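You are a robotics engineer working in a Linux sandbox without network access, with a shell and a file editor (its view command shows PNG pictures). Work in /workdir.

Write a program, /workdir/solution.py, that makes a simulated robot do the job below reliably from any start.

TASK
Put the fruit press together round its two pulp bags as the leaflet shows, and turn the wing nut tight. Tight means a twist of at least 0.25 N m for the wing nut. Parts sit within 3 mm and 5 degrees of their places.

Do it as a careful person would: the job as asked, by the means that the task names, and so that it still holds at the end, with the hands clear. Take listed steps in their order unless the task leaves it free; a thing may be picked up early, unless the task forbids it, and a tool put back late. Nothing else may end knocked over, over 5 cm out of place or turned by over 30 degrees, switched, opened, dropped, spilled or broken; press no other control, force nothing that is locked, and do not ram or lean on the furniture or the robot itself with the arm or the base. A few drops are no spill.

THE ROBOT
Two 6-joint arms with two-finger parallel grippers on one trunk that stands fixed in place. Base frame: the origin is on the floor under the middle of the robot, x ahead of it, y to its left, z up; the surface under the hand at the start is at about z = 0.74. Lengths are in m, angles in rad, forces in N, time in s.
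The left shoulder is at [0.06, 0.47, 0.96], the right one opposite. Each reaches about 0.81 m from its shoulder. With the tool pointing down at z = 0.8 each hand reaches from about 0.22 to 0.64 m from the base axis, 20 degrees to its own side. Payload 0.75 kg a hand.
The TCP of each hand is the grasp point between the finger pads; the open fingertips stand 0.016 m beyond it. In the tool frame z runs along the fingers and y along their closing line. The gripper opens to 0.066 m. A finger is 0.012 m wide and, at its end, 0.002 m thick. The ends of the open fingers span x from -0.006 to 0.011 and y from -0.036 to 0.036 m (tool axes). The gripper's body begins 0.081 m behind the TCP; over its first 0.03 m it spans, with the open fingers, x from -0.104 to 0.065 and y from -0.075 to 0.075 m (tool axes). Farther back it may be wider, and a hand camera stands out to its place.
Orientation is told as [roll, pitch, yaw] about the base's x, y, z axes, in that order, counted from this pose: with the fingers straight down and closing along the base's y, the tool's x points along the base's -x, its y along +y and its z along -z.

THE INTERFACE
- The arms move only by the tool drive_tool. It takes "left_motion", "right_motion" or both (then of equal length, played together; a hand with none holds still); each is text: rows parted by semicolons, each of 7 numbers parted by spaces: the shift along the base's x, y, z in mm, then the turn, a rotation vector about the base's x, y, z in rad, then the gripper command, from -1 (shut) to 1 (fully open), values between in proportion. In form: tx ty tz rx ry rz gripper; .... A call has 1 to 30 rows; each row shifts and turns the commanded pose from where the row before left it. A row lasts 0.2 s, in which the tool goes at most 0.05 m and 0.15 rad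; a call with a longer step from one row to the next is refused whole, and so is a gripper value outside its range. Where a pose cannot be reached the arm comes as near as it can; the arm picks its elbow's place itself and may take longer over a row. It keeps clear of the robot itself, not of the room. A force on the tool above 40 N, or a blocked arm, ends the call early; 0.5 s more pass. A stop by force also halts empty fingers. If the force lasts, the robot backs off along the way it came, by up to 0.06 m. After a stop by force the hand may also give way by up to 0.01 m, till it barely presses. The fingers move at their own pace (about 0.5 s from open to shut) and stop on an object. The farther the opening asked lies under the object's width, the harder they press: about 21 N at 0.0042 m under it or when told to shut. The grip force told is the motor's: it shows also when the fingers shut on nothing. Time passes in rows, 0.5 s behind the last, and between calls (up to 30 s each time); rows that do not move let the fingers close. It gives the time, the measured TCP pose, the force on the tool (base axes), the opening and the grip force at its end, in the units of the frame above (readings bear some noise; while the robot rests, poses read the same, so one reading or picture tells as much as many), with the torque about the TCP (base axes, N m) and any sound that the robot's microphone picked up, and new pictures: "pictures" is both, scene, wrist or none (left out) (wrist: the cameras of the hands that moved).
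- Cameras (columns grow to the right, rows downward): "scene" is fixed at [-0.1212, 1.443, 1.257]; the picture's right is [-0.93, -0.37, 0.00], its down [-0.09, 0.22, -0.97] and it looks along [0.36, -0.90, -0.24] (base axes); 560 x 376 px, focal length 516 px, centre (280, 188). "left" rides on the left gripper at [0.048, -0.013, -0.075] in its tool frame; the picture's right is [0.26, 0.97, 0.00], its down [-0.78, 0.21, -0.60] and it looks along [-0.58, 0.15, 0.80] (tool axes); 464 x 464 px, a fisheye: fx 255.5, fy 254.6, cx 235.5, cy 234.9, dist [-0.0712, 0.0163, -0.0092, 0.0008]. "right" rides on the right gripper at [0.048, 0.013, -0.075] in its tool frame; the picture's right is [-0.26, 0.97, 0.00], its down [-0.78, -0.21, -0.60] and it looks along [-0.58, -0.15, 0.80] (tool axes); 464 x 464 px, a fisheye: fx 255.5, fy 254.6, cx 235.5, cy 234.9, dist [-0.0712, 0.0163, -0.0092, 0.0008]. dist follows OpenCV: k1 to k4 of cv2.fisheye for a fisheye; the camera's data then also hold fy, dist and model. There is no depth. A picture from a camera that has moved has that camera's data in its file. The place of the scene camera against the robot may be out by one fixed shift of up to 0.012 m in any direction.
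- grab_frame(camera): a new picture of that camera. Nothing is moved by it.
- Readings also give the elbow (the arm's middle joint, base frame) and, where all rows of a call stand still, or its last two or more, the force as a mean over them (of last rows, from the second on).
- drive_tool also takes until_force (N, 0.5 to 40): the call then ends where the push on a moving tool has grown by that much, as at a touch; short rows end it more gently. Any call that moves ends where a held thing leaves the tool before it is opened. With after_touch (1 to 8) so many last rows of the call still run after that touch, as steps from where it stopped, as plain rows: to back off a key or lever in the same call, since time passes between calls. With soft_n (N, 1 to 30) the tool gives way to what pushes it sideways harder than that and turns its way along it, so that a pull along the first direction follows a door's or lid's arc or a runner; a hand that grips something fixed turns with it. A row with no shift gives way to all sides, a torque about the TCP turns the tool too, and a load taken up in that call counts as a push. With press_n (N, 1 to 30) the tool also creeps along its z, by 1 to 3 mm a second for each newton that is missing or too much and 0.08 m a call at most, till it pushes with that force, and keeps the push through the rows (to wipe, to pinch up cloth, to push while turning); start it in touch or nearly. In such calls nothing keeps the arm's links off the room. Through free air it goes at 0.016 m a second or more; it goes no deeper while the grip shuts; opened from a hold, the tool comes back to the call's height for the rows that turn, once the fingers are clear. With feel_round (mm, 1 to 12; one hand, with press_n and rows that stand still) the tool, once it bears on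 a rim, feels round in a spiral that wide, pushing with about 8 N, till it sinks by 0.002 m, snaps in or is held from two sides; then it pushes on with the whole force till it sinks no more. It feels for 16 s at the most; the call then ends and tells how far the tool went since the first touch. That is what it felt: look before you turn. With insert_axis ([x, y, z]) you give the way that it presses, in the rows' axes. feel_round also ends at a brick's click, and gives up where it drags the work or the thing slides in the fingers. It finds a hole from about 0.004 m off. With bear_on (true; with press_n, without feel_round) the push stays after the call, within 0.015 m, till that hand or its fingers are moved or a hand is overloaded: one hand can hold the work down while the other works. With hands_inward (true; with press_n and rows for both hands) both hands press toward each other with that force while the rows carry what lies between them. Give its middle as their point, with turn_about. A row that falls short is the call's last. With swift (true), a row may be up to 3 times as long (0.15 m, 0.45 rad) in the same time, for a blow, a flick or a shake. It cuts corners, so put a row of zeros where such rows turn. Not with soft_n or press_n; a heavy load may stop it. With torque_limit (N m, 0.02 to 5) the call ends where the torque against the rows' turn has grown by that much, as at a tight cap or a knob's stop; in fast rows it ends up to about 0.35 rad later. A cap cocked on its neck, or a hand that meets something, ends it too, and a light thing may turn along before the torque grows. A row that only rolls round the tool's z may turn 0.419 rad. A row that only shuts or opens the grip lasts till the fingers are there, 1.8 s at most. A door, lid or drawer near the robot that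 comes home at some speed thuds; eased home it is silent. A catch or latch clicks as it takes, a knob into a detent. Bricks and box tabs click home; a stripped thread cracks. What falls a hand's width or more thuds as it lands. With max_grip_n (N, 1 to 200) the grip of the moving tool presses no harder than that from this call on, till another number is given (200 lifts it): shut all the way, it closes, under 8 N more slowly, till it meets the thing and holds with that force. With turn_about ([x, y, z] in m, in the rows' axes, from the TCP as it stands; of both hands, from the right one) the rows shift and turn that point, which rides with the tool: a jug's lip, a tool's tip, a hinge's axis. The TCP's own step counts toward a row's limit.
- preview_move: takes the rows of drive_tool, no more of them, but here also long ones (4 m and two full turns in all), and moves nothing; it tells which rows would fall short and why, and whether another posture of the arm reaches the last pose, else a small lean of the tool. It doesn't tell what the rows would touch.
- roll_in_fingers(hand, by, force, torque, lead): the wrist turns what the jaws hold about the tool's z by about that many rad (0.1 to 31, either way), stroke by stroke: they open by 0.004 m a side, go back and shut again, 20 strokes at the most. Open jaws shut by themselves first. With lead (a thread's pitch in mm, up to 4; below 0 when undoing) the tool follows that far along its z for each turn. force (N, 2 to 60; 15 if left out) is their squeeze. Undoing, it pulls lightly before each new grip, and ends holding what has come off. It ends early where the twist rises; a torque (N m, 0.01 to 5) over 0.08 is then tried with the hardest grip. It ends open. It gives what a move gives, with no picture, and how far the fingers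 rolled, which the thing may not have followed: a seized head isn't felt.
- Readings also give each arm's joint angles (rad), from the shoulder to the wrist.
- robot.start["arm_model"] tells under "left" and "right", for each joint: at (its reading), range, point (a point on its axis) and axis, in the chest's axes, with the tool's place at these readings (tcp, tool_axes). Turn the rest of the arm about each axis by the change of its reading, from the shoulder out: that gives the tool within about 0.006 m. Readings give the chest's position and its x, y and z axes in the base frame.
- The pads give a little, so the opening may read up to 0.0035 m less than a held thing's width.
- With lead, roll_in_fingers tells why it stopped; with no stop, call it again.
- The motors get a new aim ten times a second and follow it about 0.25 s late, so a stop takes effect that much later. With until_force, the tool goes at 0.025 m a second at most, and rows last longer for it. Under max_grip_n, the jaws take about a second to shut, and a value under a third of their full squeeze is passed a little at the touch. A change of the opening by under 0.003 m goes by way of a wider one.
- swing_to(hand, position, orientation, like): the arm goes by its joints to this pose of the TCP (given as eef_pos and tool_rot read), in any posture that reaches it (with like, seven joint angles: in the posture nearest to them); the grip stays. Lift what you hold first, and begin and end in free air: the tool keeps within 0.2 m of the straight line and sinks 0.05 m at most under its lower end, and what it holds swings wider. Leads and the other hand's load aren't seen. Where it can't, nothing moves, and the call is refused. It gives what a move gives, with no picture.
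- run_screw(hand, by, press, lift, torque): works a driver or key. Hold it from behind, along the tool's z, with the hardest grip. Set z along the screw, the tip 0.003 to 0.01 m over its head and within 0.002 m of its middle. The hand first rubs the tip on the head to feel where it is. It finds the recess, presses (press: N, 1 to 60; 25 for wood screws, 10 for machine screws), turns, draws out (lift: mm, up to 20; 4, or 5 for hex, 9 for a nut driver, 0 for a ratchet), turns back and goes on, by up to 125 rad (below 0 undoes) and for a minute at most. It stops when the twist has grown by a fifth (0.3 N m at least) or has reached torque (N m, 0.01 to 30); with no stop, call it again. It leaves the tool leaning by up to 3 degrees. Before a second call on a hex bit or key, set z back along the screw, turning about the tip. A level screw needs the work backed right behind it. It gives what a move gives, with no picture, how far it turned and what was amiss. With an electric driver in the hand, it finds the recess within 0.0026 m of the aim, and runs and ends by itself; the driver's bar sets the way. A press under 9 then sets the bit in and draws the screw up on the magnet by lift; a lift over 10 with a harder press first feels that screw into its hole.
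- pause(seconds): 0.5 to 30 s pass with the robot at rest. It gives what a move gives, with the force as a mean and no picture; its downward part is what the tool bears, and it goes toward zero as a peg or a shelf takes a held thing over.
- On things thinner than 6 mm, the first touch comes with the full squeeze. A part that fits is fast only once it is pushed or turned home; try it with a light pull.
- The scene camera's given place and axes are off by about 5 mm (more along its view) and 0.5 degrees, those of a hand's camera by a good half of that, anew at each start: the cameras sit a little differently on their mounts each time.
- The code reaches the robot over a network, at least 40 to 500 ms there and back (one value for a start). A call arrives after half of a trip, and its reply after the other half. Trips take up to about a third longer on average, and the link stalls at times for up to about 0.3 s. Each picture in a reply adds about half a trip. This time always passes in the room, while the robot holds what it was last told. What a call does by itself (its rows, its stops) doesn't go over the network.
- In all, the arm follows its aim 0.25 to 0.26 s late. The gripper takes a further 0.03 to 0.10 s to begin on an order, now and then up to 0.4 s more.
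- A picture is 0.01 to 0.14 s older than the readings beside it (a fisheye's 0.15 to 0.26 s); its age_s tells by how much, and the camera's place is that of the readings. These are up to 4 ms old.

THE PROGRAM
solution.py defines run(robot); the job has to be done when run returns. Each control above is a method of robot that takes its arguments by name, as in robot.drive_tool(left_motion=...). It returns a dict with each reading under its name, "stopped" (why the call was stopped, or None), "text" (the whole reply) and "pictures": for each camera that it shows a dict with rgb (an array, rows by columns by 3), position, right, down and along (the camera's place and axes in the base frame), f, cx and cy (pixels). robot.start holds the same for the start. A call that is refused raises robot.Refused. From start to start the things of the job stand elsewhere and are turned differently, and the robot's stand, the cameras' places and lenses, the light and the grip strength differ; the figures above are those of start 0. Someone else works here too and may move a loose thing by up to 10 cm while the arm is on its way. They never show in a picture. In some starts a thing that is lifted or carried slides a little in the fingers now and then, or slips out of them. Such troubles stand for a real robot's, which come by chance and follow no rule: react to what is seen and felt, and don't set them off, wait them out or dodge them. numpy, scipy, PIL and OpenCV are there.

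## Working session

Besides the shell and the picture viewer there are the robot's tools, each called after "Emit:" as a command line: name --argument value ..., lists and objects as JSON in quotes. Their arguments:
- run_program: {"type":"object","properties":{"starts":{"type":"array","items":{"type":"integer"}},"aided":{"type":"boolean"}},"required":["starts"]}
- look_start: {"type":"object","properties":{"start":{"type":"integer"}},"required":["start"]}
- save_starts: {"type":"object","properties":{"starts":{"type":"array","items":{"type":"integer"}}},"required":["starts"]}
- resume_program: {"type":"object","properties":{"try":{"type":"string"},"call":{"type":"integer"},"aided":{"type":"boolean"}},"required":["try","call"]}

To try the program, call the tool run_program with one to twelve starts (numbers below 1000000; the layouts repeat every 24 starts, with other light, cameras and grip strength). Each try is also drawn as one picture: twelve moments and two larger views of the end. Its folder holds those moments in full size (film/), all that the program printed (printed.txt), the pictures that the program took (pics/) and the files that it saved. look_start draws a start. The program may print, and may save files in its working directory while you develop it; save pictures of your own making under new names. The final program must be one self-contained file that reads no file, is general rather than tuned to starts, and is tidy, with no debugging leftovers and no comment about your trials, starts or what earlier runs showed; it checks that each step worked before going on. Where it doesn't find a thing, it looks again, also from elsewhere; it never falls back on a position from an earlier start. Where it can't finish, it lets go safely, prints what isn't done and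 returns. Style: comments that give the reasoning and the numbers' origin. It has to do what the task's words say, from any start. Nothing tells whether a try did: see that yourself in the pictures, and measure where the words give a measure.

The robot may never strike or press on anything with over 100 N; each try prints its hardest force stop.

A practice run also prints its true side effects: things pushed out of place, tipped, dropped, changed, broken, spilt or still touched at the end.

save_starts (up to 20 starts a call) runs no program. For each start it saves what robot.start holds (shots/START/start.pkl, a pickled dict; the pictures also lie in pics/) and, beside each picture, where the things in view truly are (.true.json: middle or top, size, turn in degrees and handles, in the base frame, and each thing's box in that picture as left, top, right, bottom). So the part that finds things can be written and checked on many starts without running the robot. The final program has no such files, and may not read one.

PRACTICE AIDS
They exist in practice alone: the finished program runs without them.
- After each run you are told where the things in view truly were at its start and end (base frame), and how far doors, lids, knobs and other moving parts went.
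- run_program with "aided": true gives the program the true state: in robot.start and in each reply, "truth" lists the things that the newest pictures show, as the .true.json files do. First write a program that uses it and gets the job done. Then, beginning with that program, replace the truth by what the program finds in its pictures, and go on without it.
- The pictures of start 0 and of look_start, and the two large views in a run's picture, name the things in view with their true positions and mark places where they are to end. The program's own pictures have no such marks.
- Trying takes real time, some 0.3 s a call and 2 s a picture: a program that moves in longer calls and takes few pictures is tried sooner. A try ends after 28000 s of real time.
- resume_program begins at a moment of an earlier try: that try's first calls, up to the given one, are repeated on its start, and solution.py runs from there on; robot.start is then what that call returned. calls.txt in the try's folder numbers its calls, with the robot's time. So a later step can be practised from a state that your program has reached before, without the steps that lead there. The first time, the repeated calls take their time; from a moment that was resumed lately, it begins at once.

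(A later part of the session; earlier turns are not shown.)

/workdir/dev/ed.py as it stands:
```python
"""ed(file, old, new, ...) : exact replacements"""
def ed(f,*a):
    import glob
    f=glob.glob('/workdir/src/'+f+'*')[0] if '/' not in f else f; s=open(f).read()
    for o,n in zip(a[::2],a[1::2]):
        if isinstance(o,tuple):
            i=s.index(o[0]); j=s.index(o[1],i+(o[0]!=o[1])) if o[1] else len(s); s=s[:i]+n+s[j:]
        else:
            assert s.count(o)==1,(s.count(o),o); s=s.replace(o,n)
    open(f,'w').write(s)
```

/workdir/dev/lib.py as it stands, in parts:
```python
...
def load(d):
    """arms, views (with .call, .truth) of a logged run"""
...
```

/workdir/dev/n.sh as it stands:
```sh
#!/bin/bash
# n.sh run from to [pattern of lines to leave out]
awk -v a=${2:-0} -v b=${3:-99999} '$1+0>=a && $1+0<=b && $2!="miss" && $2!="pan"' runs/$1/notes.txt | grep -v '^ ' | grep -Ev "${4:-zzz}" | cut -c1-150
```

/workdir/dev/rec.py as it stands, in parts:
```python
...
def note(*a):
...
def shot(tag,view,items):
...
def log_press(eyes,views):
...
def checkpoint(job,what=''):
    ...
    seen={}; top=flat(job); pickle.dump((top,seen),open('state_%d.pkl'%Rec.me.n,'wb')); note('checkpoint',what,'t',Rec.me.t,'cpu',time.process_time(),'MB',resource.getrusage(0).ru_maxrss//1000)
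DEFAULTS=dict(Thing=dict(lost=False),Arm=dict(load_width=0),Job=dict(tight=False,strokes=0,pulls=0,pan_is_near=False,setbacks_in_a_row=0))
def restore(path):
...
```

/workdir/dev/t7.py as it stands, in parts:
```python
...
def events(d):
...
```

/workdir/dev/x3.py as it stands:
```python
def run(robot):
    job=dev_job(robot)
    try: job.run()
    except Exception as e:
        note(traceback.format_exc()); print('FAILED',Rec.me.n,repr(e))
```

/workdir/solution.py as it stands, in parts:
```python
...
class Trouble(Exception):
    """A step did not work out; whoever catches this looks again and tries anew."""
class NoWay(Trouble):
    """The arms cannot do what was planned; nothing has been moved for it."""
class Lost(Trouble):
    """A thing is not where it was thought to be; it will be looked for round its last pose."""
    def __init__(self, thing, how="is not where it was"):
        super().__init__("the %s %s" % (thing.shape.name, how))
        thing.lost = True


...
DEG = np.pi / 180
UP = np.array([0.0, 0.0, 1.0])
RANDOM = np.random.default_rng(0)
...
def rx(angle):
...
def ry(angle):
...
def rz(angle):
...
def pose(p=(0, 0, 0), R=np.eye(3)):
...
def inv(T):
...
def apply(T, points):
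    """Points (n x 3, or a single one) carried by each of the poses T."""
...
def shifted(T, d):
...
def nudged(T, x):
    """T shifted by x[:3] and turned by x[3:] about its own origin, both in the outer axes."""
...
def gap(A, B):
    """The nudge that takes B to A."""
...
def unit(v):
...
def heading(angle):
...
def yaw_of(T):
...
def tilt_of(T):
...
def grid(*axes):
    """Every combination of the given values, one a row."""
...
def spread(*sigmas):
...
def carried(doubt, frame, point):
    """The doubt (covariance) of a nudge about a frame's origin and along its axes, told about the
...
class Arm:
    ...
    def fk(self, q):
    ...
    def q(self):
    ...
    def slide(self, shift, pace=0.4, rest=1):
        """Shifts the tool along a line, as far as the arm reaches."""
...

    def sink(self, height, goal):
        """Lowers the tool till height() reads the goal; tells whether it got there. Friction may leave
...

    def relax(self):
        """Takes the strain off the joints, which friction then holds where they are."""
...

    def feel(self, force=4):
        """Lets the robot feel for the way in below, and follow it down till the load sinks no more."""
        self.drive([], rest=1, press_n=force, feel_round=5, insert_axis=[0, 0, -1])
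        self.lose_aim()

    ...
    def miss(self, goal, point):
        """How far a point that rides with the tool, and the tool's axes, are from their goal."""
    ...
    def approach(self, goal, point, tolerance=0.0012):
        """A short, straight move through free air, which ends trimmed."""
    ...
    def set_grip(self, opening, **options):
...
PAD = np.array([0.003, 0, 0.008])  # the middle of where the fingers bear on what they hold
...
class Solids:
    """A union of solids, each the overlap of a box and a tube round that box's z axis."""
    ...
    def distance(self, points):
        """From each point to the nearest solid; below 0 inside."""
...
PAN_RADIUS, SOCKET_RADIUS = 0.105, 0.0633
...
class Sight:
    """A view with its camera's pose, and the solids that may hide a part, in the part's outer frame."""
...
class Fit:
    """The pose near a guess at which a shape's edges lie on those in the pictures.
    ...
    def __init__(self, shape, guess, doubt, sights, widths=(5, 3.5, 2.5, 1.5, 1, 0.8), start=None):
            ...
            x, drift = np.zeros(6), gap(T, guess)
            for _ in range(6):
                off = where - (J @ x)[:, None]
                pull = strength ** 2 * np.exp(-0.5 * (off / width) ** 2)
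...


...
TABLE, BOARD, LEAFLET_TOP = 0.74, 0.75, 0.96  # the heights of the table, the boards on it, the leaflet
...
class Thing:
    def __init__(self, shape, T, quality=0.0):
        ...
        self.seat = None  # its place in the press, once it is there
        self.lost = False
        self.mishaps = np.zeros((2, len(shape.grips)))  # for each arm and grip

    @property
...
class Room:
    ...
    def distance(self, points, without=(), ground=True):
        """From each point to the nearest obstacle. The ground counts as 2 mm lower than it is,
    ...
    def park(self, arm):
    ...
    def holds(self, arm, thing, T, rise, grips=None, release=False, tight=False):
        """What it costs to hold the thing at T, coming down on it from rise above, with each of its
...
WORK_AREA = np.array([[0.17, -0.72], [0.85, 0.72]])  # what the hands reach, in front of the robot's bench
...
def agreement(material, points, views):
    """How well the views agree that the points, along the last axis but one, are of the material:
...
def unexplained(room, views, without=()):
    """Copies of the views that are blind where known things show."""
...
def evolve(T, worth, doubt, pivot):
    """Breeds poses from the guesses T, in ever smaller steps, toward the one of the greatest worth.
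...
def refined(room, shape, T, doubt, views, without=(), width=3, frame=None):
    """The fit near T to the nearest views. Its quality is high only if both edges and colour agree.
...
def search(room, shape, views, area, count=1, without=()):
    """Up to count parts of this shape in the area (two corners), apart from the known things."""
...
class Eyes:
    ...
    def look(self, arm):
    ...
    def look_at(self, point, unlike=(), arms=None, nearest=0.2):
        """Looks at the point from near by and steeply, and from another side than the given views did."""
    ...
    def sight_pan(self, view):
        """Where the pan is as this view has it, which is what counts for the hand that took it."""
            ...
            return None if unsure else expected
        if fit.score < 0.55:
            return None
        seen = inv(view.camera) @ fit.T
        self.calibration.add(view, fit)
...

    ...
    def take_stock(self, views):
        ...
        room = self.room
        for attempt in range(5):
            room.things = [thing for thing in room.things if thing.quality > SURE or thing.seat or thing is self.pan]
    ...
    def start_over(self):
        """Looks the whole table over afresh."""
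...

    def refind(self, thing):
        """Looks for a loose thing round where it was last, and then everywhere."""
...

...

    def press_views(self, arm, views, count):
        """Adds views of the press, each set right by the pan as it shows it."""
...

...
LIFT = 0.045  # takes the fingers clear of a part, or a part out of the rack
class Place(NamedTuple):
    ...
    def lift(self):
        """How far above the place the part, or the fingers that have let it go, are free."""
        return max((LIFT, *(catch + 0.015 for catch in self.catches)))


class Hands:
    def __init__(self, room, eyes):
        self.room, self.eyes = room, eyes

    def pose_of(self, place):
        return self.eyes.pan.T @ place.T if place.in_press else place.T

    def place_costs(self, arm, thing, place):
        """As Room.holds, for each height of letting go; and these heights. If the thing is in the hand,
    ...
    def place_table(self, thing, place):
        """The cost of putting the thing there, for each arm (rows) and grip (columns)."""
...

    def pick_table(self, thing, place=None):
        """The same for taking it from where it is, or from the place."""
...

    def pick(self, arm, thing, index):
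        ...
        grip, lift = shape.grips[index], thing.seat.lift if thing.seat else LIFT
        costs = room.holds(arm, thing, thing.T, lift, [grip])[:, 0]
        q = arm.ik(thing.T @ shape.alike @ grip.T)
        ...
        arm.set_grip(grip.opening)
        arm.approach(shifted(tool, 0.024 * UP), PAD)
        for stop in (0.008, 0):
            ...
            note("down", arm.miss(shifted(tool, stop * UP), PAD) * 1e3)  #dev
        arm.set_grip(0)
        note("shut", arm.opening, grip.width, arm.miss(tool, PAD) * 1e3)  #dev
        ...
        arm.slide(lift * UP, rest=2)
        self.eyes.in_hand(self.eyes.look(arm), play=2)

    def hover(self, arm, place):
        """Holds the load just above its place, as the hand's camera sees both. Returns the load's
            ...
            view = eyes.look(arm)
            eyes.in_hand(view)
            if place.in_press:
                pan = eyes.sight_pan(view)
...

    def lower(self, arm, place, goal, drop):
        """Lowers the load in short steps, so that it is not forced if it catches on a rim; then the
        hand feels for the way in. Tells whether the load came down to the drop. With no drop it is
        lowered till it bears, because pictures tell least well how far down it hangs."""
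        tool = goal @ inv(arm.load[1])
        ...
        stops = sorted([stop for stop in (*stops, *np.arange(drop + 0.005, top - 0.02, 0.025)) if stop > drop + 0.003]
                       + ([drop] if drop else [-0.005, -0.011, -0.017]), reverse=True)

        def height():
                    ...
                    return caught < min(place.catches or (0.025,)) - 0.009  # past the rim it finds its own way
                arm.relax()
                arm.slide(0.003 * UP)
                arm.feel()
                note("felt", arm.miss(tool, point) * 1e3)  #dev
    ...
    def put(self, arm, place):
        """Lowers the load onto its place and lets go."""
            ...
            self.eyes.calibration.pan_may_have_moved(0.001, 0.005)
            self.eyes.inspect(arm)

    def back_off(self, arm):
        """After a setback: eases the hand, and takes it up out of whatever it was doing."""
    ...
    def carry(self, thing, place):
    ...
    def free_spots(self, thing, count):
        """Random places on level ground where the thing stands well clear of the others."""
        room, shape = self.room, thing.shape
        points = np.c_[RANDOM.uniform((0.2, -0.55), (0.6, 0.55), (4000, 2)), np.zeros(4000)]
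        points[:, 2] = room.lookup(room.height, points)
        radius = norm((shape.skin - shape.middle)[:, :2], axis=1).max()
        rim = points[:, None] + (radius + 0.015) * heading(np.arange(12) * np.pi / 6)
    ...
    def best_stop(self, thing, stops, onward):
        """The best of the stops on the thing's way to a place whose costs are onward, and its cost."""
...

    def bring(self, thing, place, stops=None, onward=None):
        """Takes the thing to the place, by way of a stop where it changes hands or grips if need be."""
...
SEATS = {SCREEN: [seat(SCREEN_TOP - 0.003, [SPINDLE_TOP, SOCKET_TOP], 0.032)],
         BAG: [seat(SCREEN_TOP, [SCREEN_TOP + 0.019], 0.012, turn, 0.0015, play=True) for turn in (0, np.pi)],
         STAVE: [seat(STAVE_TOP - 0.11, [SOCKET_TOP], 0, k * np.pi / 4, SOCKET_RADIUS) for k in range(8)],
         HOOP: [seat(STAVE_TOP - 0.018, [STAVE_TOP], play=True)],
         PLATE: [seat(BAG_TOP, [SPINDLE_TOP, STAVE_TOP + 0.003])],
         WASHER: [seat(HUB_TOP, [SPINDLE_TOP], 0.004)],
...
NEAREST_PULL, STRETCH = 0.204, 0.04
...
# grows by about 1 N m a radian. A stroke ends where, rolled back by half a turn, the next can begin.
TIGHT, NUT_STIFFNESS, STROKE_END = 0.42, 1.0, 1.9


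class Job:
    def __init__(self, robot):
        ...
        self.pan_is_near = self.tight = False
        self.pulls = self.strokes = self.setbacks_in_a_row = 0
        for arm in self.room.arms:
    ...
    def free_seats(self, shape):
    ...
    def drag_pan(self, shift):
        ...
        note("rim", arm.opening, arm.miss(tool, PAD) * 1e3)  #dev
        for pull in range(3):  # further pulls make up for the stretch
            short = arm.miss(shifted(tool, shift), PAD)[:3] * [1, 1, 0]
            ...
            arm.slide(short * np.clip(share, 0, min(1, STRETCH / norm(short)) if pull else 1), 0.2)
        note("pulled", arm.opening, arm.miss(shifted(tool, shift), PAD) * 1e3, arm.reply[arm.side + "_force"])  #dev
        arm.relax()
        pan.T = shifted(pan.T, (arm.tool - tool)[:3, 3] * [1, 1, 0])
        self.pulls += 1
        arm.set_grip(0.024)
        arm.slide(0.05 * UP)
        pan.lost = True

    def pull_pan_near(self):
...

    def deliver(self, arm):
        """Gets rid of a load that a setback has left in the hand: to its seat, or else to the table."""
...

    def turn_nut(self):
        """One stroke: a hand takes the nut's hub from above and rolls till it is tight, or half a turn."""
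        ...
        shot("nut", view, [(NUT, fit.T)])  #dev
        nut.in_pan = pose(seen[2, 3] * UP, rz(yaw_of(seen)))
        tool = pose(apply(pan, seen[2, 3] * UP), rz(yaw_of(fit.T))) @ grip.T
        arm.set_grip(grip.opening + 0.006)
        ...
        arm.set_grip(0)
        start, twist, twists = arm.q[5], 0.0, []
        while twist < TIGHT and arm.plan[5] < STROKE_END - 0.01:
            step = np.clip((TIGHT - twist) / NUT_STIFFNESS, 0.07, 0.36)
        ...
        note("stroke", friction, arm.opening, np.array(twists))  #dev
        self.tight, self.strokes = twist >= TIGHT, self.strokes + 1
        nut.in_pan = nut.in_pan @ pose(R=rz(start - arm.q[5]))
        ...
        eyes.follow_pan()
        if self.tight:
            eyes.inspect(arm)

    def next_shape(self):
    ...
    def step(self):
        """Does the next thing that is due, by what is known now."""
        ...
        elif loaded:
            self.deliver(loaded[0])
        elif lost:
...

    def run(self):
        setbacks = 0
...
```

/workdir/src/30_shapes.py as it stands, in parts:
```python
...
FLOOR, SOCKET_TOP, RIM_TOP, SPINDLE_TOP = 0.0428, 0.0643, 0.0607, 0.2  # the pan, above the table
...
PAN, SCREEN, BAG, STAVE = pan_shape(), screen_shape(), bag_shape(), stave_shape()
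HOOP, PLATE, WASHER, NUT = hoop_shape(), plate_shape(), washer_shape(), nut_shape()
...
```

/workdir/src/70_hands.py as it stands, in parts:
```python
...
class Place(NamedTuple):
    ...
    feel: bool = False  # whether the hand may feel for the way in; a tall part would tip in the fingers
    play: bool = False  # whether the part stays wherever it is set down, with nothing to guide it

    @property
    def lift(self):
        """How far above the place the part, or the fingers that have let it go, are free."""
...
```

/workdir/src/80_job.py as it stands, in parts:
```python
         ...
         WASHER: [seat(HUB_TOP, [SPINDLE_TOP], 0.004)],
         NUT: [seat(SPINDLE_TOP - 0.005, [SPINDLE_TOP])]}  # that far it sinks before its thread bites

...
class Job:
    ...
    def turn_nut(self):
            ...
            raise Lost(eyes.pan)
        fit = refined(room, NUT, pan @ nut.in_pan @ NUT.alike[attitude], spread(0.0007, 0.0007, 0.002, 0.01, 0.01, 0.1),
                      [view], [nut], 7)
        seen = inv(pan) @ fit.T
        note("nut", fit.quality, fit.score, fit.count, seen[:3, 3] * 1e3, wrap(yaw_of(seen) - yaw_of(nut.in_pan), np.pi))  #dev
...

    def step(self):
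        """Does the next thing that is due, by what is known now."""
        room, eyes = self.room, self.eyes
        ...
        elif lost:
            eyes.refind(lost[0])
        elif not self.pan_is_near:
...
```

```bash
cd /workdir; cp -r src src_026; cat > /tmp/e1.py <<'EOF'
exec(open('dev/ed.py').read())
ed('00','''        thing.lost = True''','''        thing.lost, thing.seat = True, None''')
ed('20',('    def sink(self','    def relax'),'''    def sink(self, height, goal, up=UP):
        """Lowers the tool till height() reads the goal; tells whether it got there. Friction may leave
        it some millimetres short, but then it follows a further push, which it does not if it is blocked."""
        self.slide((goal - height()) * up, 0.25)
        for _ in range(3):
            before = height()
            if before < goal + 0.0025:
                break
            self.slide(-min(before - goal, 0.004) * up, 0.25)
            note("push", (before - goal) * 1e3, (height() - goal) * 1e3, self.reply[self.side + "_force"])  #dev
            if height() > before - 0.0012:
                break
        return height() < goal + 0.003

''','feel_round=5','feel_round=7')
ed('50','''        self.lost = False
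''','''        self.lost = False
        self.reseats = 0  # how often it has been taken up again for sitting badly
''')
ed('60','''        if fit.score < 0.55:
            return None
''','''        if fit.score < 0.55:  # a few poor edges of a pan that is mostly hidden do not show that it has moved
            return expected if not unsure and fit.count < 150 and fit.score > 0.4 else None
''',
'for attempt in range(5):','for attempt in range(4):',
('    def refind(self, thing):','    def press_views'),'''    def over_pan(self, thing):
        return norm((thing.middle - self.pan.middle)[:2]) < PAN_RADIUS

    def search_press(self, thing, views):
        """The best fit for a part that lies somewhere in the press, perhaps askew."""
        room, shape, views = self.room, thing.shape, unexplained(self.room, views, [thing])
        doubt = spread(0.015, 0.015, 0.012, 0.3, 0.3, 0.3)

        def worth(T):
            body = apply(T, shape.body)
            overlap = np.maximum(0, -room.distance(body[:, :16], [thing], ground=False)).mean(1)
            return agreement(shape.material, body, views) - 200 * overlap

        starts = [thing.T]
        for share in (0.1, 0.3, 1, 1, 1, 2, 4):
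            steps = RANDOM.multivariate_normal(np.zeros(6), share * doubt, 600)
            guesses = nudged(thing.T @ pose(shape.middle), steps) @ pose(-shape.middle)
            starts.append(evolve(guesses, worth, min(share, 0.5) * doubt, shape.middle))
        return max((refined(room, shape, T, spread([0.004] * 3, [0.1] * 3), views, [thing], 5) for T in starts),
                   key=lambda fit: (fit.score - 0.4) * fit.count * (fit.colour > 0))

    def refind(self, thing):
        """Looks for a loose thing round where it was last, and then everywhere."""
        room, views, middle = self.room, [], thing.middle * [1, 1, 0] + BOARD * UP
        if self.over_pan(thing):
            fit = self.search_press(thing, self.press_views([], 4))
            note("in press", thing.shape.name, fit.score, fit.count, fit.colour, gap(fit.T, thing.T) * 1e3)  #dev
            if fit.score > 0.5 and fit.count > 60 and fit.colour > 0:
                thing.T, thing.quality, thing.lost = fit.T, 1.0, False
                return
        top, room.unknown_top = room.unknown_top, BOARD + 2 * thing.shape.middle[2]
        try:
            for reach in (0.16, 0.3):
                for _ in range(3):
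                    views += self.look_at(middle, views, nearest=reach + 0.1)
                area = np.clip([middle[:2] - reach, middle[:2] + reach], *WORK_AREA)
                fits = search(room, thing.shape, views, area, without=[thing])
                if fits and fits[0].quality > 0.35:
                    thing.T, thing.quality, thing.lost = fits[0].T, fits[0].quality, False
                    note("refound", thing.shape.name, thing.quality, thing.middle - middle, tilt_of(thing.T))  #dev
                    return
        finally:
            room.unknown_top = top
        self.start_over()

    def in_hand(self, view, trust=0.18):
        """Measures how the load lies in the fingers. They leave it free along their faces, where it
        may have slid; a part that is held far from its middle also prises them apart a little.
        Edges in the background can feign a slide, so one counts only if it fits better by trust."""
        thing, held = view.arm.load
        tool, shape, sights = view.arm.tool, thing.shape, [Sight(view, view.camera, Solids())]
        pad, sag = tool @ pose(PAD), 0.006 + 0.5 * abs(apply(held, shape.middle)[1])

        def fit_from(T, R, step, doubt, width):
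            T = shifted(pad @ pose(R=R) @ inv(pad) @ T, step)
            return Fit(shape, T, carried(doubt, pad, T[:3, 3]), sights, np.geomspace(width, 0.8, 6))

        def evidence(fit):
            return (fit.score - 0.5) * fit.count

        firm, free = spread(0.001, 0.0007, 0.001, max(sag, 0.012), 0.015, 0.012), spread(0.002, 0.0003, 0.002, sag, 0.06, 0.006)
        still = max((fit_from(tool @ held, rx(droop), aside * tool[:3, 1], firm, 5) for droop, aside in
                     grid((0,) if sag < 0.02 else (-0.1, -0.05, 0, 0.05, 0.1), (-0.0015, 0, 0.0015))), key=evidence)
        slid = max((fit_from(still.T, ry(turn), -sink * UP, free, 6)
                    for sink, turn in grid((0, 0.005, 0.01), np.linspace(-0.45, 0.45, 7))), key=evidence)
        best = slid if evidence(slid) > evidence(still) + trust * still.count else still
        note("held", "SLID" * (best is slid), still.score, slid.score, best.count, gap(inv(tool) @ best.T, held) * 1e3)  #dev
        shot("held", view, [(shape, best.T)])  #dev
        if best.score > 0.45:
            view.arm.load, thing.T = (thing, inv(tool) @ best.T), best.T

''',
('    def press_views',None),'''    def press_views(self, views, count, arm=None):
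        """Adds views of the press, each set right by the pan as it shows it. An arm that is given
        takes them all, and the first from where it is."""
        for _ in range(count):
            point = apply(self.pan.T, 0.1 * UP)
            for view in [self.look(arm)] if arm and not views else self.look_at(point, views, arm and [arm]):
                pan = self.sight_pan(view)
                if pan is not None:
                    view.pan = inv(view.camera) @ pan
                    views.append(view)
        for view in views:
            view.trim = view.trim @ inv(view.camera) @ self.pan.T @ inv(view.pan)
        return views

    def inspect(self, arm, things):
        """Checks that the things sit in their seats. What seems amiss is looked at from two more sides;
        then it counts as loose where it is seen, or as lost. A part in its seat scores 0.5 or more."""
        views = []
        for _ in range(2):
            self.press_views(views, 2, arm)
            fits = {thing: refined(self.room, thing.shape, thing.T, spread(0.003, 0.003, 0.002, 0.03, 0.03, 0.04),
                                   views, [thing], 5) for thing in things}
            for thing, fit in fits.items():  #dev
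                note("sits", thing.shape.name, fit.score, fit.count, gap(inv(thing.T) @ fit.T @ pose(thing.shape.middle), pose(thing.shape.middle)) * 1e3)  #dev
            things = [thing for thing, fit in fits.items()
                      if fit.count > 60 and (fit.score < 0.5 or not thing.seat.takes(thing.shape, thing.T, fit.T))]
            if not things:
                break
        log_press(self, views)  #dev
        for thing in things:
            fit = fits[thing]
            if fit.score < 0.42:
                raise Lost(thing, "is not in its place")
            if thing.reseats < 2 and not thing.seat.takes(thing.shape, thing.T, fit.T):
                thing.T, thing.seat, thing.reseats = fit.T, None, thing.reseats + 1
                note("RESEAT", thing.shape.name)  #dev
''')
ed('70','''        return max((LIFT, *(catch + 0.015 for catch in self.catches)))
''','''        return max((LIFT, *(catch + 0.015 for catch in self.catches)))

    def takes(self, shape, goal, seen):
        """Whether a part that is seen so is home. The task allows 3 mm and 5 degrees, and pictures err by
        up to 1.5 mm and show parts 1 mm too low. A part that is guided is either home or far off."""
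        off = gap(seen @ pose(shape.middle), goal @ pose(shape.middle))
        return (norm(off[:2]) < (0.0024 if self.play else 0.005) and -0.006 < off[2] < 0.003
                and norm(off[3:5]) < 5 * DEG and (abs(off[5]) < 4 * DEG or not self.play))
''',
('    def pick_table','        costs = room.holds(arm, thing, thing.T, lift, [grip])'),'''    def lift_for(self, thing):
        """How far the thing has to rise to be free."""
        if not self.eyes.over_pan(thing):
            return LIFT
        seat = SEATS[thing.shape][0]
        return max(LIFT, apply(self.pose_of(seat), thing.shape.middle)[2] + seat.lift - thing.middle[2])

    def pick_table(self, thing, place=None):
        """The same for taking it from where it is, or from the place."""
        T, lift = (self.pose_of(place), place.lift) if place else (thing.T, self.lift_for(thing))
        return np.array([self.room.holds(arm, thing, T, lift).min(0) for arm in self.room.arms]) + 0.3 * thing.mishaps

    def pick(self, arm, thing, index):
        """Takes the thing with its grip of that index."""
        shape, room = thing.shape, self.room
        grip, lift = shape.grips[index], self.lift_for(thing)
''',
('        arm.approach(shifted(tool, 0.024 * UP), PAD)','        arm.set_grip(0)'),'''        up = unit(UP - tool[2, 1] * tool[:3, 1])  # along the fingers' faces, should the thing lean
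        arm.approach(shifted(tool, 0.024 * up), PAD)
        for stop in (0.008, 0):
            if not arm.sink(lambda: -arm.miss(tool, PAD)[:3] @ up, stop, up):
                raise Lost(thing, "was in the way of the fingers")
            note("down", arm.miss(shifted(tool, stop * up), PAD) * 1e3)  #dev
''',
'self.eyes.in_hand(self.eyes.look(arm), play=2)','self.eyes.in_hand(self.eyes.look(arm))',
'def hover(self, arm, place):','def hover(self, arm, place, trust):',
'            eyes.in_hand(view)\n','            eyes.in_hand(view, trust)\n',
'''Tells whether the load came down to the drop. With no drop it is
        lowered till it bears, because pictures tell least well how far down it hangs."""''','''Tells whether the load came down to the drop. With no drop it is
        aimed 2 mm too low, because pictures tell least well how far down it hangs."""''',
'''                       + ([drop] if drop else [-0.005, -0.011, -0.017]), reverse=True)''','''                       + [drop or -0.002], reverse=True)''',
'''                arm.slide(0.003 * UP)
''','''                arm.approach(shifted(tool, (caught + 0.004) * UP), point, 0.001)
''',
('        for _ in range(6):\n            goal, attitude','                break\n            arm.relax()'),'''        for attempt in range(7):
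            goal, attitude, drop = self.hover(arm, place, 0.08 if attempt else 0.18)
            # If two tries miss alike, the pictures are biased; the next ones go round the aim.
            aside = (attempt > 1) * (0.003 if place.feel else 0.0015) * heading(2.4 * attempt)
            if self.lower(arm, place, shifted(goal, aside), drop):
''',
'''            self.eyes.inspect(arm)
''','''            self.eyes.inspect(arm, [other for other in self.room.things if other.seat and other.shape is thing.shape])
''',
'''        points = np.c_[RANDOM.uniform((0.2, -0.55), (0.6, 0.55), (4000, 2)), np.zeros(4000)]
''','''        points = np.c_[RANDOM.uniform((0.2, -0.55), (0.6, 0.55), (4000, 2)), np.zeros(4000)]
        points[::2, 1] *= 0.3  # half of them where both hands reach
''',
('    def bring(self',None),'''    def bring(self, thing, place, stops=None):
        """Takes the thing to the place, by way of a stop where it changes hands or grips if need be.
        If no one stop will do, it is only brought nearer."""
        onward = self.place_table(thing, place)
        direct = (self.pick_table(thing) + onward).min()
        if direct > 1.5:
            stop, cost = self.best_stop(thing, self.free_spots(thing, 120) if stops is None else stops, onward)
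            if min(cost, direct) > 3:
                stop, cost = min((stop, cost), self.best_stop(thing, self.free_spots(thing, 400), onward), key=lambda best: best[1])
            note("relay", thing.shape.name, direct, cost)  #dev
            if np.isinf(min(cost, direct)):
                return self.bring_nearer(thing)
            if cost + 1 < direct:
                self.carry(thing, stop)
        self.carry(thing, place)

    def bring_nearer(self, thing):
        """Sets the thing down where it can be gripped in the most ways."""
        first, best = self.pick_table(thing), (np.exp(-self.pick_table(thing)).sum(), None)
        for stop in self.free_spots(thing, 200):
            there = self.pick_table(thing, stop)
            if (first + there).min() < 4:
                best = max(best, (np.exp(-there).sum(), stop), key=lambda choice: choice[0])
        if best[1] is None:
            raise NoWay("no hand can take the %s to its place" % thing.shape.name)
        self.carry(thing, best[1])
''')
ed('80',('        for pull in range(3):','        note("pulled"'),'''        with contextlib.suppress(Trouble):  # if the rim slips away, the pan is looked for and pulled anew
            for pull in range(3):  # further pulls make up for the stretch
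                short = arm.miss(shifted(tool, shift), PAD)[:3] * [1, 1, 0]
                note("pull", arm.opening, arm.miss(shifted(tool, shift), PAD) * 1e3, arm.reply[arm.side + "_force"])  #dev
                if short @ unit(shift) < 0.005 or arm.miss(arm.fk(arm.plan), PAD)[:3] @ unit(shift) > 1.4 * STRETCH:
                    break
                share = (arm.fk(arm.aim)[0, 3] - NEAREST_PULL) / max(-short[0], 0.001)
                arm.slide(short * np.clip(share, 0, min(1, STRETCH / norm(short)) if pull else 1), 0.2)
''',
'''        self.pulls += 1
        arm.set_grip(0.024)
        arm.slide(0.05 * UP)
        pan.lost = True
''','''        self.pulls, pan.lost = self.pulls + 1, True
        arm.set_grip(0.024)
        arm.slide(0.05 * UP)
''',
('    def deliver(self','    def turn_nut'),'''    def deliver(self, arm, to_seat):
        """Gets rid of a load that a setback has left in the hand: to its seat, or else to the table."""
        hands, thing = self.hands, arm.load[0]
        seats = self.free_seats(thing.shape) if to_seat and self.pan_is_near and thing.shape is self.next_shape() else []
        for places in (seats, hands.free_spots(thing, 120), hands.free_spots(thing, 400)):
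            costs = [hands.place_costs(arm, thing, place)[0].min() for place in places]
            if np.isfinite(costs).any():
                return hands.put(arm, places[np.argmin(costs)])
        raise NoWay("no room to put the %s down" % thing.shape.name)

''',
'''        nut.in_pan = pose(seen[2, 3] * UP, rz(yaw_of(seen)))
''','''        if fit.score < 0.45:
            self.eyes.inspect(arm, [nut])
            raise Trouble("the wing nut is not to be made out")
        nut.in_pan = pose(seen[2, 3] * UP, rz(yaw_of(seen)))
''',
'''        start, twist, twists = arm.q[5], 0.0, []
''','''        if not -0.006 < arm.opening - grip.width < 0.005:
            raise Trouble("the fingers have missed the wing nut's hub")
        start, twist = arm.q[5], 0.0
        twists = []  #dev
''',
'''        if self.tight:
            eyes.inspect(arm)
''','',
'self.deliver(loaded[0])','self.deliver(loaded[0], self.setbacks_in_a_row < 2)',
('    def run(self):',None),'''    def undone(self):
        missing = ["%s (%d)" % (shape.name, len(self.free_seats(shape))) for shape in SEATS if self.free_seats(shape)]
        return "; ".join(["not in place: " + ", ".join(missing)] * bool(missing) + ["the wing nut is not tight"])

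    def run(self):
        arms = self.room.arms
        while not self.tight and self.setbacks_in_a_row < 5 and max(arm.reply["t"] for arm in arms) < PATIENCE:
            try:
                checkpoint(self, getattr(self.next_shape(), "name", "stroke"))  #dev
                self.step()
                self.setbacks_in_a_row = 0
            except Trouble as trouble:
                note("TROUBLE", trouble)  #dev
                print("Setback: %s." % trouble)
                self.setbacks_in_a_row += 1
                for arm in arms:
                    with contextlib.suppress(Trouble):
                        self.hands.back_off(arm)
        checkpoint(self, "end")  #dev
        for arm in arms:
            with contextlib.suppress(Trouble):
                if arm.load:
                    self.deliver(arm, False)
            with contextlib.suppress(Trouble):
                self.room.park(arm)
        print("The press is together and its wing nut is tight." if self.tight else "Not done: %s." % self.undone())


def run(robot):
    Job(robot).run()
''',
'''TIGHT, NUT_STIFFNESS, STROKE_END = 0.42, 1.0, 1.9
''','''TIGHT, NUT_STIFFNESS, STROKE_END = 0.42, 1.0, 1.9
PATIENCE = 2900  # s; the job takes about half of that
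''',
'self.pulls = self.strokes = self.setbacks_in_a_row = 0','self.pulls = self.setbacks_in_a_row = 0',
'self.tight, self.strokes = twist >= TIGHT, self.strokes + 1','self.tight = twist >= TIGHT')
EOF
python /tmp/e1.py; sed -i 's/Thing=dict(lost=False)/Thing=dict(lost=False,reseats=0)/' dev/rec.py
cat > dev/build.py <<'EOF'
"""build.py [extra.py ...]: concatenates src/*.py (and dev extras) into solution.py; with no extras the #dev lines are stripped"""
import sys,glob
s=''.join(open(f).read() for f in sorted(glob.glob('/workdir/src/*.py')))
if len(sys.argv)==1: s=''.join(l for l in s.splitlines(True) if not l.rstrip().endswith('#dev'))
for f in sys.argv[1:]: s+='\n'+open(f).read()
open('/workdir/solution.py','w').write(s.rstrip()+'\n'); compile(s,'solution.py','exec'); print(s.count('\n'),'lines')
EOF
python dev/build.py && python dev/build.py dev/rec.py dev/x3.py; head -30 dev/lib.py; grep -h " nut " runs/026_start24{0,8,9}/notes.txt runs/026_start250/notes.txt | grep -E "^[0-9]+ nut" | awk '{print $4}' | sort -n | tr '\n' ' '
```

```text
2142 lines
2260 lines
import glob,pickle,sys,time,json,os
for _f in sorted(glob.glob('/workdir/src/*.py')): exec(compile(open(_f).read(),_f,'exec'))
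exec(compile(open('/workdir/dev/rec.py').read(),'rec.py','exec'))
np.set_printoptions(suppress=True,linewidth=190,precision=4)
def readlog(d):
    f=open(f'/workdir/runs/{d}/log.pkl','rb'); L=[]
    while True:
        try: L.append(pickle.load(f))
        except Exception: return L
class Dummy:
    def __init__(s,start): s.start=start
def sheet(ims,out='/workdir/v/a.png',W=1800):
    rows=[[]]
    for i in ims:
        if sum(j.shape[1] for j in rows[-1])+i.shape[1]>W and rows[-1]: rows.append([])
        rows[-1].append(i)
    R=[np.hstack([cv2.copyMakeBorder(np.ascontiguousarray(i),0,max(j.shape[0] for j in r)-i.shape[0],0,2,0) for i in r]) for r in rows]
    w=max(r.shape[1] for r in R); cv2.imwrite(out,np.vstack([cv2.copyMakeBorder(r,0,2,0,w-r.shape[1],0) for r in R])[:,:,::-1])
def overlay(view,items,S=2,gam=0.7,crop=True,cam=None):
    """items: (shape,T) in world"""
    im=cv2.resize((255*(view.image/255.)**gam).astype(np.uint8),None,fx=S,fy=S,interpolation=cv2.INTER_CUBIC); U=[np.zeros((0,2))]
    for sh,T in items:
        s=Sight(view,view.camera if cam is None else cam,Solids()); u=(s.pixels(apply(T,s.visible(sh,T)[:,0]))+.5)*S-.5; U.append(u)
        for p in u: cv2.circle(im,(int(p[0]*16),int(p[1]*16)),14,(0,255,255),-1,cv2.LINE_AA,4)
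    U=np.vstack(U)
    if crop and len(U):
        U=np.clip(U,0,464*S); lo=np.maximum(U.min(0)-25,0).astype(int); hi=(U.max(0)+25).astype(int); im=im[lo[1]:hi[1],lo[0]:hi[0]]
    return np.ascontiguousarray(im[::-1,::-1])
def tune(fn,par,groups,widths=(3,2,2,1.5,1.5,1,1,.8,.8),pd=.003,verbose=True):
    """groups: [[sights,T,doubt]]; fits shape parameters (dict) and poses together"""
0.541 0.558 0.563 0.568 0.575 0.575 0.578 0.579 0.58 0.582 0.585 0.604 0.739 0.759 0.761 0.784 0.795 0.801 0.803 0.807 0.81 0.813 0.821 0.825 0.832 0.837 0.842 0.844 0.846 0.848 0.854 0.856 0.858 0.859 0.861 0.87 0.87 0.872 0.878 0.878 0.886 0.889 0.89 0.891 0.899 0.908 0.91 0.912 0.917 0.925 0.943 
```

```bash
cd /workdir; cat > /tmp/e2.py <<'EOF'
exec(open('dev/ed.py').read())
ed('70','''with nothing to guide it

''','''with nothing to guide it
    thread: float = 0.0  # how far it may be screwed down from there

''','-0.006 < off[2] < 0.003','-0.006 - self.thread < off[2] < 0.003')
ed('80','''         NUT: [seat(SPINDLE_TOP - 0.005, [SPINDLE_TOP])]}  # that far it sinks before its thread bites''',
'''         NUT: [seat(SPINDLE_TOP - 0.005, [SPINDLE_TOP])._replace(thread=0.015)]}  # it sinks 5 mm before it bites''',
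'''            self.eyes.inspect(arm, [nut])
            raise Trouble("the wing nut is not to be made out")
''','''            raise Lost(nut)
''',
('        fit = refined(room, NUT, pan @','        seen = inv(pan)'),'''        expected, doubt = pan @ nut.in_pan @ NUT.alike[attitude], spread(0.0007, 0.0007, 0.002, 0.01, 0.01, 0.1)
        fit = refined(room, NUT, expected, doubt, [view], [nut], 7)
        if fit.score < 0.5:  # it may not have followed the last stroke
            fit = max((refined(room, NUT, expected @ pose(R=rz(turn)), doubt, [view], [nut], 7)
                       for turn in np.arange(-1.5, 1.6, 0.2)), key=lambda fit: fit.score)
''',
'''    def step(self):
''','''    def refind(self, thing):
        """Looks for a lost thing, which may turn out to be in its place after all."""
        self.eyes.refind(thing)
        for seat, attitude in itertools.product(self.free_seats(thing.shape), thing.shape.alike):
            if not thing.lost and seat.takes(thing.shape, self.hands.pose_of(seat) @ attitude, thing.T):
                thing.seat, thing.in_pan = seat, inv(self.eyes.pan.T) @ thing.T

    def step(self):
''','            eyes.refind(lost[0])','            self.refind(lost[0])')
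EOF
python /tmp/e2.py; python dev/t8.py | cut -c1-170
cat > dev/t9.py <<'EOF'
exec(open('/workdir/dev/t7.py').read().split("if __name__")[0])
rng=np.random.default_rng(0)
for d in sys.argv[1:]:
    seen=set()
    for n,room,views in events(d):
        room.height=np.full(MAP_SIZE,-1.); room.unknown_top=0
        e=Eyes(None,room)
        for t in room.things[1:]:
            key=(t.shape.name,*np.round(t.T[:3,3],3)); new=key not in seen; seen.add(key)
            bad=t.true is not None and (norm(t.true[:3])>4.5 or t.true[4]>4)
            if not new or not (bad or t.shape is not STAVE or rng.random()<.25): continue
            T0=t.T; c=time.time()
            if not bad: t.T=nudged(T0@pose(t.shape.middle),rng.normal(0,1,6)*[.006,.006,.005,.1,.1,.1])@pose(-t.shape.middle)
            f=e.search_press(t,views); t.T=T0; g=gap(f.T@pose(t.shape.middle),T0@pose(t.shape.middle))
            print(d[-3:],n,t.shape.name[-6:],'BAD' if bad else '','%.2f %d %.2f'%(f.score,f.count,f.colour),(g[:3]*1e3).round(1),round(norm(g[3:5])/DEG),None if t.true is None else t.true.round(1),'%.1fs'%(time.time()-c),flush=True)
EOF
(timeout 200 python dev/t9.py 026_start246 026_start240 > /tmp/a.txt 2>&1 &  timeout 200 python dev/t9.py 026_start245 026_start249 > /tmp/b.txt 2>&1; wait); cat /tmp/a.txt /tmp/b.txt
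```

```text
screen all 1 8 count [218. 247.] score [0.86 0.87 0.94] col [0.9  0.91 0.94] bias [ 0.1 -0.  -1.1  0.   0.3] p95 [0.6 0.6 0.2 0.1 0.4]
screen far 1 8 count [143.  177.5] score [0.69 0.77 0.95] col [0.89 0.89 0.92] bias [ 0.1 -0.2 -0.9  0.   0.5] p95 [0.8 0.8 0.5 0.1 1. ]
screen two 1 8 count [140.  161.5] score [0.89 0.89 0.94] col [0.88 0.89 0.95] bias [ 0.  -0.1 -1.1  0.   0.3] p95 [0.6 0.7 0.3 0.1 0.4]
screen all 0 8 count [ 61. 133.] score [0.8  0.83 0.9 ] col [-0.24 -0.13  0.3 ] bias [-0.  -0.3 -1.7  0.   0.5] p95 [1.2 1.  1.4 0.1 4.3]
lp bag all 1 16 count [199.  236.5] score [0.71 0.72 0.77] col [0.62 0.65 0.78] bias [-0.2  0.1 -1.7  0.   0.8] p95 [1.4 0.7 0.6 1.2 0.5]
lp bag far 1 16 count [123.  159.5] score [0.7  0.72 0.78] col [0.48 0.5  0.69] bias [ 0.4  0.2 -1.7 -0.   1. ] p95 [1.9 1.1 1.  1.4 1.6]
lp bag two 1 16 count [123. 161.] score [0.71 0.74 0.78] col [0.58 0.65 0.77] bias [-0.1 -0.1 -1.5 -0.2  0.7] p95 [1.3 0.6 0.5 1.1 0.5]
lp bag all 0 144 count [107. 194.] score [0.6  0.69 0.79] col [0.11 0.43 0.69] bias [ 0.   0.1 -1.7 -0.   1.1] p95 [1.7 1.4 0.7 1.1 1.9]
stave all 1 54 count [ 96. 156.] score [0.67 0.73 0.82] col [-0.11 -0.01  0.34] bias [-0.1  0.1 -1.6 -0.1  0.4] p95 [1.4 1.4 0.7 0.7 0.5]
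stave far 1 48 count [ 61.  100.5] score [0.45 0.62 0.82] col [-0.37 -0.24  0.1 ] bias [-0.3 -0.1 -1.7 -0.1  0.8] p95 [2.  2.9 1.8 2.3 2.7]
stave two 1 53 count [ 83. 112.] score [0.62 0.69 0.83] col [-0.07  0.11  0.44] bias [-0.1  0.1 -1.6 -0.   0.4] p95 [1.5 1.5 0.7 1.  0.8]
stave all 0 187 count [ 61. 126.] score [0.49 0.61 0.81] col [-0.54 -0.27  0.19] bias [-0.3  0.  -1.7 -0.1  0.5] p95 [2.2 2.5 1.1 1.7 2.9]
t hoop all 1 6 count [507. 542.] score [0.63 0.64 0.73] col [0.86 0.86 0.9 ] bias [ 0.4  0.1 -0.7  0.1  0.4] p95 [1.1 0.8 0.7 0.9 0.2]
t hoop far 1 6 count [317.  368.5] score [0.66 0.69 0.78] col [0.81 0.83 0.91] bias [ 0.3 -0.1 -0.7  0.   0.3] p95 [0.9 0.9 0.6 1.1 0.7]
t hoop two 1 6 count [328. 348.] score [0.64 0.65 0.73] col [0.84 0.84 0.88] bias [ 0.6  0.2 -0.5  0.1  0.6] p95 [1.6 0.8 0.9 0.9 0.3]
t hoop all 0 20 count [411.  497.5] score [0.71 0.73 0.77] col [0.64 0.64 0.86] bias [ 1.1  0.3 -0.4  0.1  0.4] p95 [1.7 1.  0.9 0.8 0.3]
 plate all 1 6 count [275. 326.] score [0.83 0.83 0.87] col [0.77 0.78 0.81] bias [ 0.7  0.3  0.2 -0.   0.5] p95 [1.1 1.  0.2 0.1 0.4]
 plate far 1 6 count [172.  197.5] score [0.83 0.84 0.9 ] col [0.77 0.78 0.84] bias [0.7 0.3 0.2 0.  0.6] p95 [1.  1.  0.1 0.  0.3]
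 plate two 1 6 count [191.  225.5] score [0.83 0.84 0.88] col [0.75 0.76 0.8 ] bias [ 0.8  0.3  0.2 -0.   0.5] p95 [1.1 1.  0.2 0.1 0.1]
 plate all 0 14 count [163. 196.] score [0.84 0.84 0.91] col [0.35 0.35 0.44] bias [ 0.6  0.4  0.4 -0.1  0.3] p95 [1.  0.6 0.4 1.5 0.3]
washer all 1 6 count [168. 179.] score [0.79 0.79 0.81] col [0.63 0.66 0.74] bias [ 0.5  0.4 -0.6 -0.   1. ] p95 [1.  1.2 0.1 0.1 0.5]
washer far 1 6 count [113.  118.5] score [0.82 0.82 0.88] col [0.5  0.53 0.71] bias [ 0.4  0.4 -0.5  0.   0.7] p95 [0.9 1.1 0.3 0.  0.4]
washer two 1 6 count [113. 115.] score [0.74 0.75 0.85] col [0.65 0.66 0.74] bias [ 0.5  0.4 -0.5  0.   1.1] p95 [1.2 1.1 0.3 0.  0.7]
washer all 0 8 count [ 97.  104.5] score [0.58 0.61 0.72] col [-0.2  -0.2  -0.09] bias [1.  0.4 0.3 0.  2.8] p95 [1.3 0.4 2.7 0.2 2.5]
ng nut all 1 8 count [307.  321.5] score [0.48 0.48 0.71] col [0.59 0.59 0.73] bias [ 0.7  0.7 -0.6 -5.1  0.7] p95 [ 1.2  0.9  0.5 38.5  6.5]
ng nut far 1 8 count [192.  207.5] score [0.57 0.57 0.75] col [0.54 0.57 0.75] bias [ 0.8  0.8 -0.8 -4.7  0.9] p95 [ 1.2  1.   0.5 38.3  6.2]
ng nut two 1 8 count [212.  218.5] score [0.53 0.53 0.72] col [0.56 0.57 0.7 ] bias [ 0.7  0.6 -0.7 -5.5  0.6] p95 [ 1.2  0.9  0.8 39.4  1.5]
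240 797 lp bag 0.00 2 -0.30 [0. 0. 0. 0. 0.] [-4.6  1.8 -0.  -2.   0. ]
240 1065 lp bag 0.00 2 -0.30 [0. 0. 0. 0. 0.] [-4.6  1.  -0.  -1.   0. ]
245 316 stave 0.28 176 -0.29 [ 2.5  1.9 -2.9  0.6  2. ] [-223.1 -230.8  -35.     4.     0. ]
246 536 stave 0.37 131 0.48 [-7.3  1.3 -6.   8.4  2.9] [-13.6  10.9   9.   -1.   27. ]
246 136 screen  0.97 268 0.93 [ 0.1  0.  -1.3] 0 [ 0.5 -0.6  0.   0.   0. ] 0.7s
246 201 lp bag  0.73 273 0.94 [-1.2 -1.2 -0.9] 0 [-2.3 -0.9 -0.  -0.   0. ] 0.8s
246 237 lp bag  0.78 207 0.71 [-0.7  1.8 -1.6] 1 [ 1.1  1.6 -0.   1.   0. ] 0.8s
246 371 stave  0.79 127 0.19 [ 0.2 -0.6 -2.3] 1 [ 1.4 -0.1 -0.   0.   0. ] 0.8s
246 536 stave BAD 0.67 114 0.69 [-15.4   6.3   0.5] 26 [-13.6  10.9   9.   -1.   27. ] 0.9s
240 232 screen  0.96 251 0.96 [-0.5  0.7 -1.1] 0 [-0.7  1.3  0.   0.   0. ] 0.7s
240 297 lp bag  0.74 233 0.76 [-0.9 -0.9 -1.9] 1 [ 0.3 -0.5 -0.  -1.   0. ] 0.7s
240 330 lp bag  0.74 254 0.81 [-0.5 -2.4 -1.9] 1 [-1.2 -1.8 -0.  -1.   0. ] 0.8s
240 373 stave  0.61 163 0.86 [-1.4 -2.3 -2.4] 3 [-0.5 -0.1 -0.  -0.   0. ] 0.8s
240 404 stave  0.84 183 0.61 [ 0.1 -0.1 -1.9] 1 [ 1.2  0.3 -0.   0.   0. ] 0.8s
240 439 stave  0.66 129 0.07 [-0.4  0.6 -2. ] 0 [-0.1 -0.6 -0.   0.   0. ] 0.8s
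240 486 stave  0.75 148 0.72 [ 0.1  0.8 -1.8] 1 [ 0.3  0.8 -0.   0.   0. ] 0.8s
240 695 t hoop  0.71 553 0.84 [ 1.  -0.3 -1.1] 0 [ 0.4  0.4 -0.5 -0.   0. ] 1.3s
240 732  plate  0.90 325 0.85 [-0.  -0.1  0.1] 0 [-1.5 -0.8  0.  -0.   0. ] 1.3s
240 768 washer  0.88 177 0.73 [ 0.2 -0.  -0.6] 1 [-0.5 -0.7  0.  -0.   0. ] 1.1s
240 797 ng nut  0.89 323 0.71 [ 1.3  0.9 -0.9] 1 [-0.6  0.3 -0.  -7.   0. ] 1.2s
240 1065 ng nut  0.36 325 -0.21 [ 27.3   1.5 -10.8] 33 [-0.6  0.   1.3 47.9  0. ] 1.2s
245 161 screen  0.95 254 0.92 [-0.7  0.6 -0.9] 0 [-0.6  0.9  0.  -0.   0. ] 0.7s
245 224 lp bag  0.84 209 0.73 [ 0.3 -2.4 -1.6] 1 [ 1.6 -2.9 -0.  -1.   0. ] 0.7s
245 283 lp bag  0.80 250 0.83 [-0.6 -3.  -1.9] 1 [-1.2 -3.2 -0.  -0.   0. ] 0.8s
245 316 stave BAD 0.27 169 -0.28 [ 2.3  1.9 -3. ] 2 [-223.1 -230.8  -35.     4.     0. ] 0.8s
249 156 screen  0.93 232 0.96 [-0.3  0.4 -1.1] 0 [-0.5  0.4  0.  -0.   0. ] 0.7s
249 191 lp bag  0.80 250 0.85 [-0.8 -1.6 -1.9] 0 [-1.6 -2.  -0.   1.   0. ] 0.8s
249 220 lp bag  0.86 214 0.80 [ 0.1 -2.8 -1.8] 1 [ 1.  -3.3 -0.   0.   0. ] 0.8s
249 550 t hoop  0.00 0 0.00 [-38.9   3.5  81.2] 67 [ 0.4 -0.7 -0.5  0.   0. ] 1.2s
249 585  plate  0.93 271 0.92 [ 0.  -0.1  0.3] 1 [-0.7 -1.6  0.   0.   0. ] 1.3s
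249 620 washer  0.82 186 0.87 [-0.2  0.1 -0.5] 1 [ 0.4 -0.7  0.   0.   0. ] 1.2s
249 647 ng nut  0.87 334 0.57 [ 0.3  0.2 -0.6] 0 [ 0.4 -0.7 -0.   0.   0. ] 1.2s
249 908 ng nut  0.38 349 0.28 [ 29.9 -24.4  -5.4] 36 [ 0.4 -0.7  2.  19.9  0. ] 1.3s
```

```bash
cd /workdir; python dev/acc.py 026_start24{0,3,4,5,6,8,9} 026_start250 2>&1 | grep -E "bag|hoop" | cut -c1-200; dev/n.sh 026_start249 157 221 | head -50
```

```text
tart240 270 lp bag l: above [ 0 -1 24] 0° t1 | caught [ 0 -3  0] 0° t0 | end [-1  1  0] -1° t0
tart240 308 lp bag l: above [-3  1 25] -1° t0 | end [-2 -2  0] -1° t0
tart240 671 t hoop r: above [ 0  0 23] 0° t1 | caught [-1 -4  1] 0° t1 | end [0 0 0] 0° t0
tart243 209 lp bag l: above [-1  0 26] 0° t1 | caught [-3  3  0] 0° t1 | end [-3 -1  0] 0° t0
tart243 242 lp bag l: above [-1 -1 25] 0° t1 | caught [ 1 -3  5] -1° t1 | end [-3  1  0] -2° t0
tart243 540 t hoop r: above [-2  0 24] 0° t0 | caught [-2 -2  1] 0° t1 | end [-1  1  0] 0° t0
tart244 140 lp bag l: above [ 0  0 24] -1° t2 | caught [ 0 -2  0] 0° t1 | end [-2  0  0] 0° t0
tart244 176 lp bag l: above [-2  1 26] 3° t2 | end [-4 -2  0] 2° t0
tart244 626 t hoop r: above [ 1  1 29] 1° t3 | caught [4 4 1] 2° t0 | end [1 1 1] 1° t0
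tart245 197 lp bag l: above [-1 -1 25] -1° t1 | caught [-1 -4  0] -1° t0 | end [-3  3  0] -1° t0
tart245 252 lp bag l: above [-2  0 24] 0° t0 | caught [-4  2 19] 0° t1 above [-3  1 25] 0° t0 | end [-2 -3  0] 0° t0
tart246 174 lp bag l: above [-2  1 23] 0° t1 | caught [-4  2  0] 0° t0 | end [-3 -1  0] 0° t0
tart246 214 lp bag r: above [-4 -1 23] 2° t1 | end [-2 -2  0] 1° t0
160 pick pulp bag left 9 0.617 0.868 96 [-2.0 -1.0 0.6 -4.3 -8.2 5.0]
160    true pick [11.3 -4.4 3.8] yaw 0 tilt 0 0.5
165 down [1.8 -0.1 2.0 4.6 -3.7 3.1]
166 down [1.0 -0.6 -0.6 0.6 -3.9 -1.0]
167 shut 0.0461 0.047 [1.4 -0.6 -0.1 3.8 -6.0 -2.2]
169 held  0.787 0.801 82 [-0.8 -1.6 -0.4 3.4 -0.8 -4.9]
169    true held [10.0 -4.8 2.6] yaw 0 tilt 1 1.0
169 put pulp bag left True 0.0328 0
173 held  0.747 0.759 81 [0.3 0.0 -0.3 -1.7 0.6 -0.8]
173    true held [9.1 -5.1 1.0] yaw -1 tilt 1 0.5
175 down 0.013 [0.8 0.8 1.4 0.6 -2.3 -1.7] (0.2 -0.1 0.9)
176 down 0.006 [0.8 1.2 -0.8 3.3 -2.5 -2.7] (1.1 -0.8 1.4)
178 push 4.2 4.2 (0.3 2.7 11.6)
178 caught -0.005 [-0.1 3.7 0.8 11.7 1.6 -3.2] (0.3 2.7 11.6)
179 aside [0.1 3.0 0.5 11.7 1.7 -3.2]
191 check 3
191 checkpoint pulp bag t 381.6 cpu 58.1 MB 292
191 next pulp bag [0.803] [0.803] 0
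193 pick pulp bag left 47 0.532 0.739 93 [1.5 0.5 0.7 17.9 10.3 -17.1]
193    true pick [8.2 -4.3 2.2] yaw 1 tilt 0 0.7
197 down [0.8 -0.1 0.1 -8.3 1.2 3.7]
198 down [0.2 0.4 -0.7 -6.3 1.7 6.8]
199 shut 0.0464 0.047 [0.1 -0.1 -0.3 -9.0 2.8 4.4]
201 held  0.622 0.711 88 [-0.3 2.0 -0.2 -11.3 -8.4 -2.5]
201    true held [7.5 -4.0 0.9] yaw 0 tilt 0 2.1
201 put pulp bag left True 0.84 0.008
206 held  0.687 0.706 85 [0.3 -0.2 -0.5 6.3 13.8 0.1]
206    true held [5.7 -5.5 0.2] yaw -1 tilt 2 1.1
208 down 0.013 [-0.1 -0.5 -1.4 -1.8 -2.9 -2.2] (-1.3 -0.1 1.0)
209 down 0.008 [-0.9 0.7 -1.3 1.5 -0.9 -2.9] (1.2 -0.9 1.9)
210 aside [-0.2 -1.1 -9.0 -5.2 -4.2 0.5]
220 check 3
220 checkpoint stave t 429.0 cpu 59.7 MB 292
220 next stave [0.006 0.006 0.006 0.488 0.116 0.221 0.006 0.972] [0.0 0.0 0.0 0.5 0.1 0.2 0.0 2.1] 7
```

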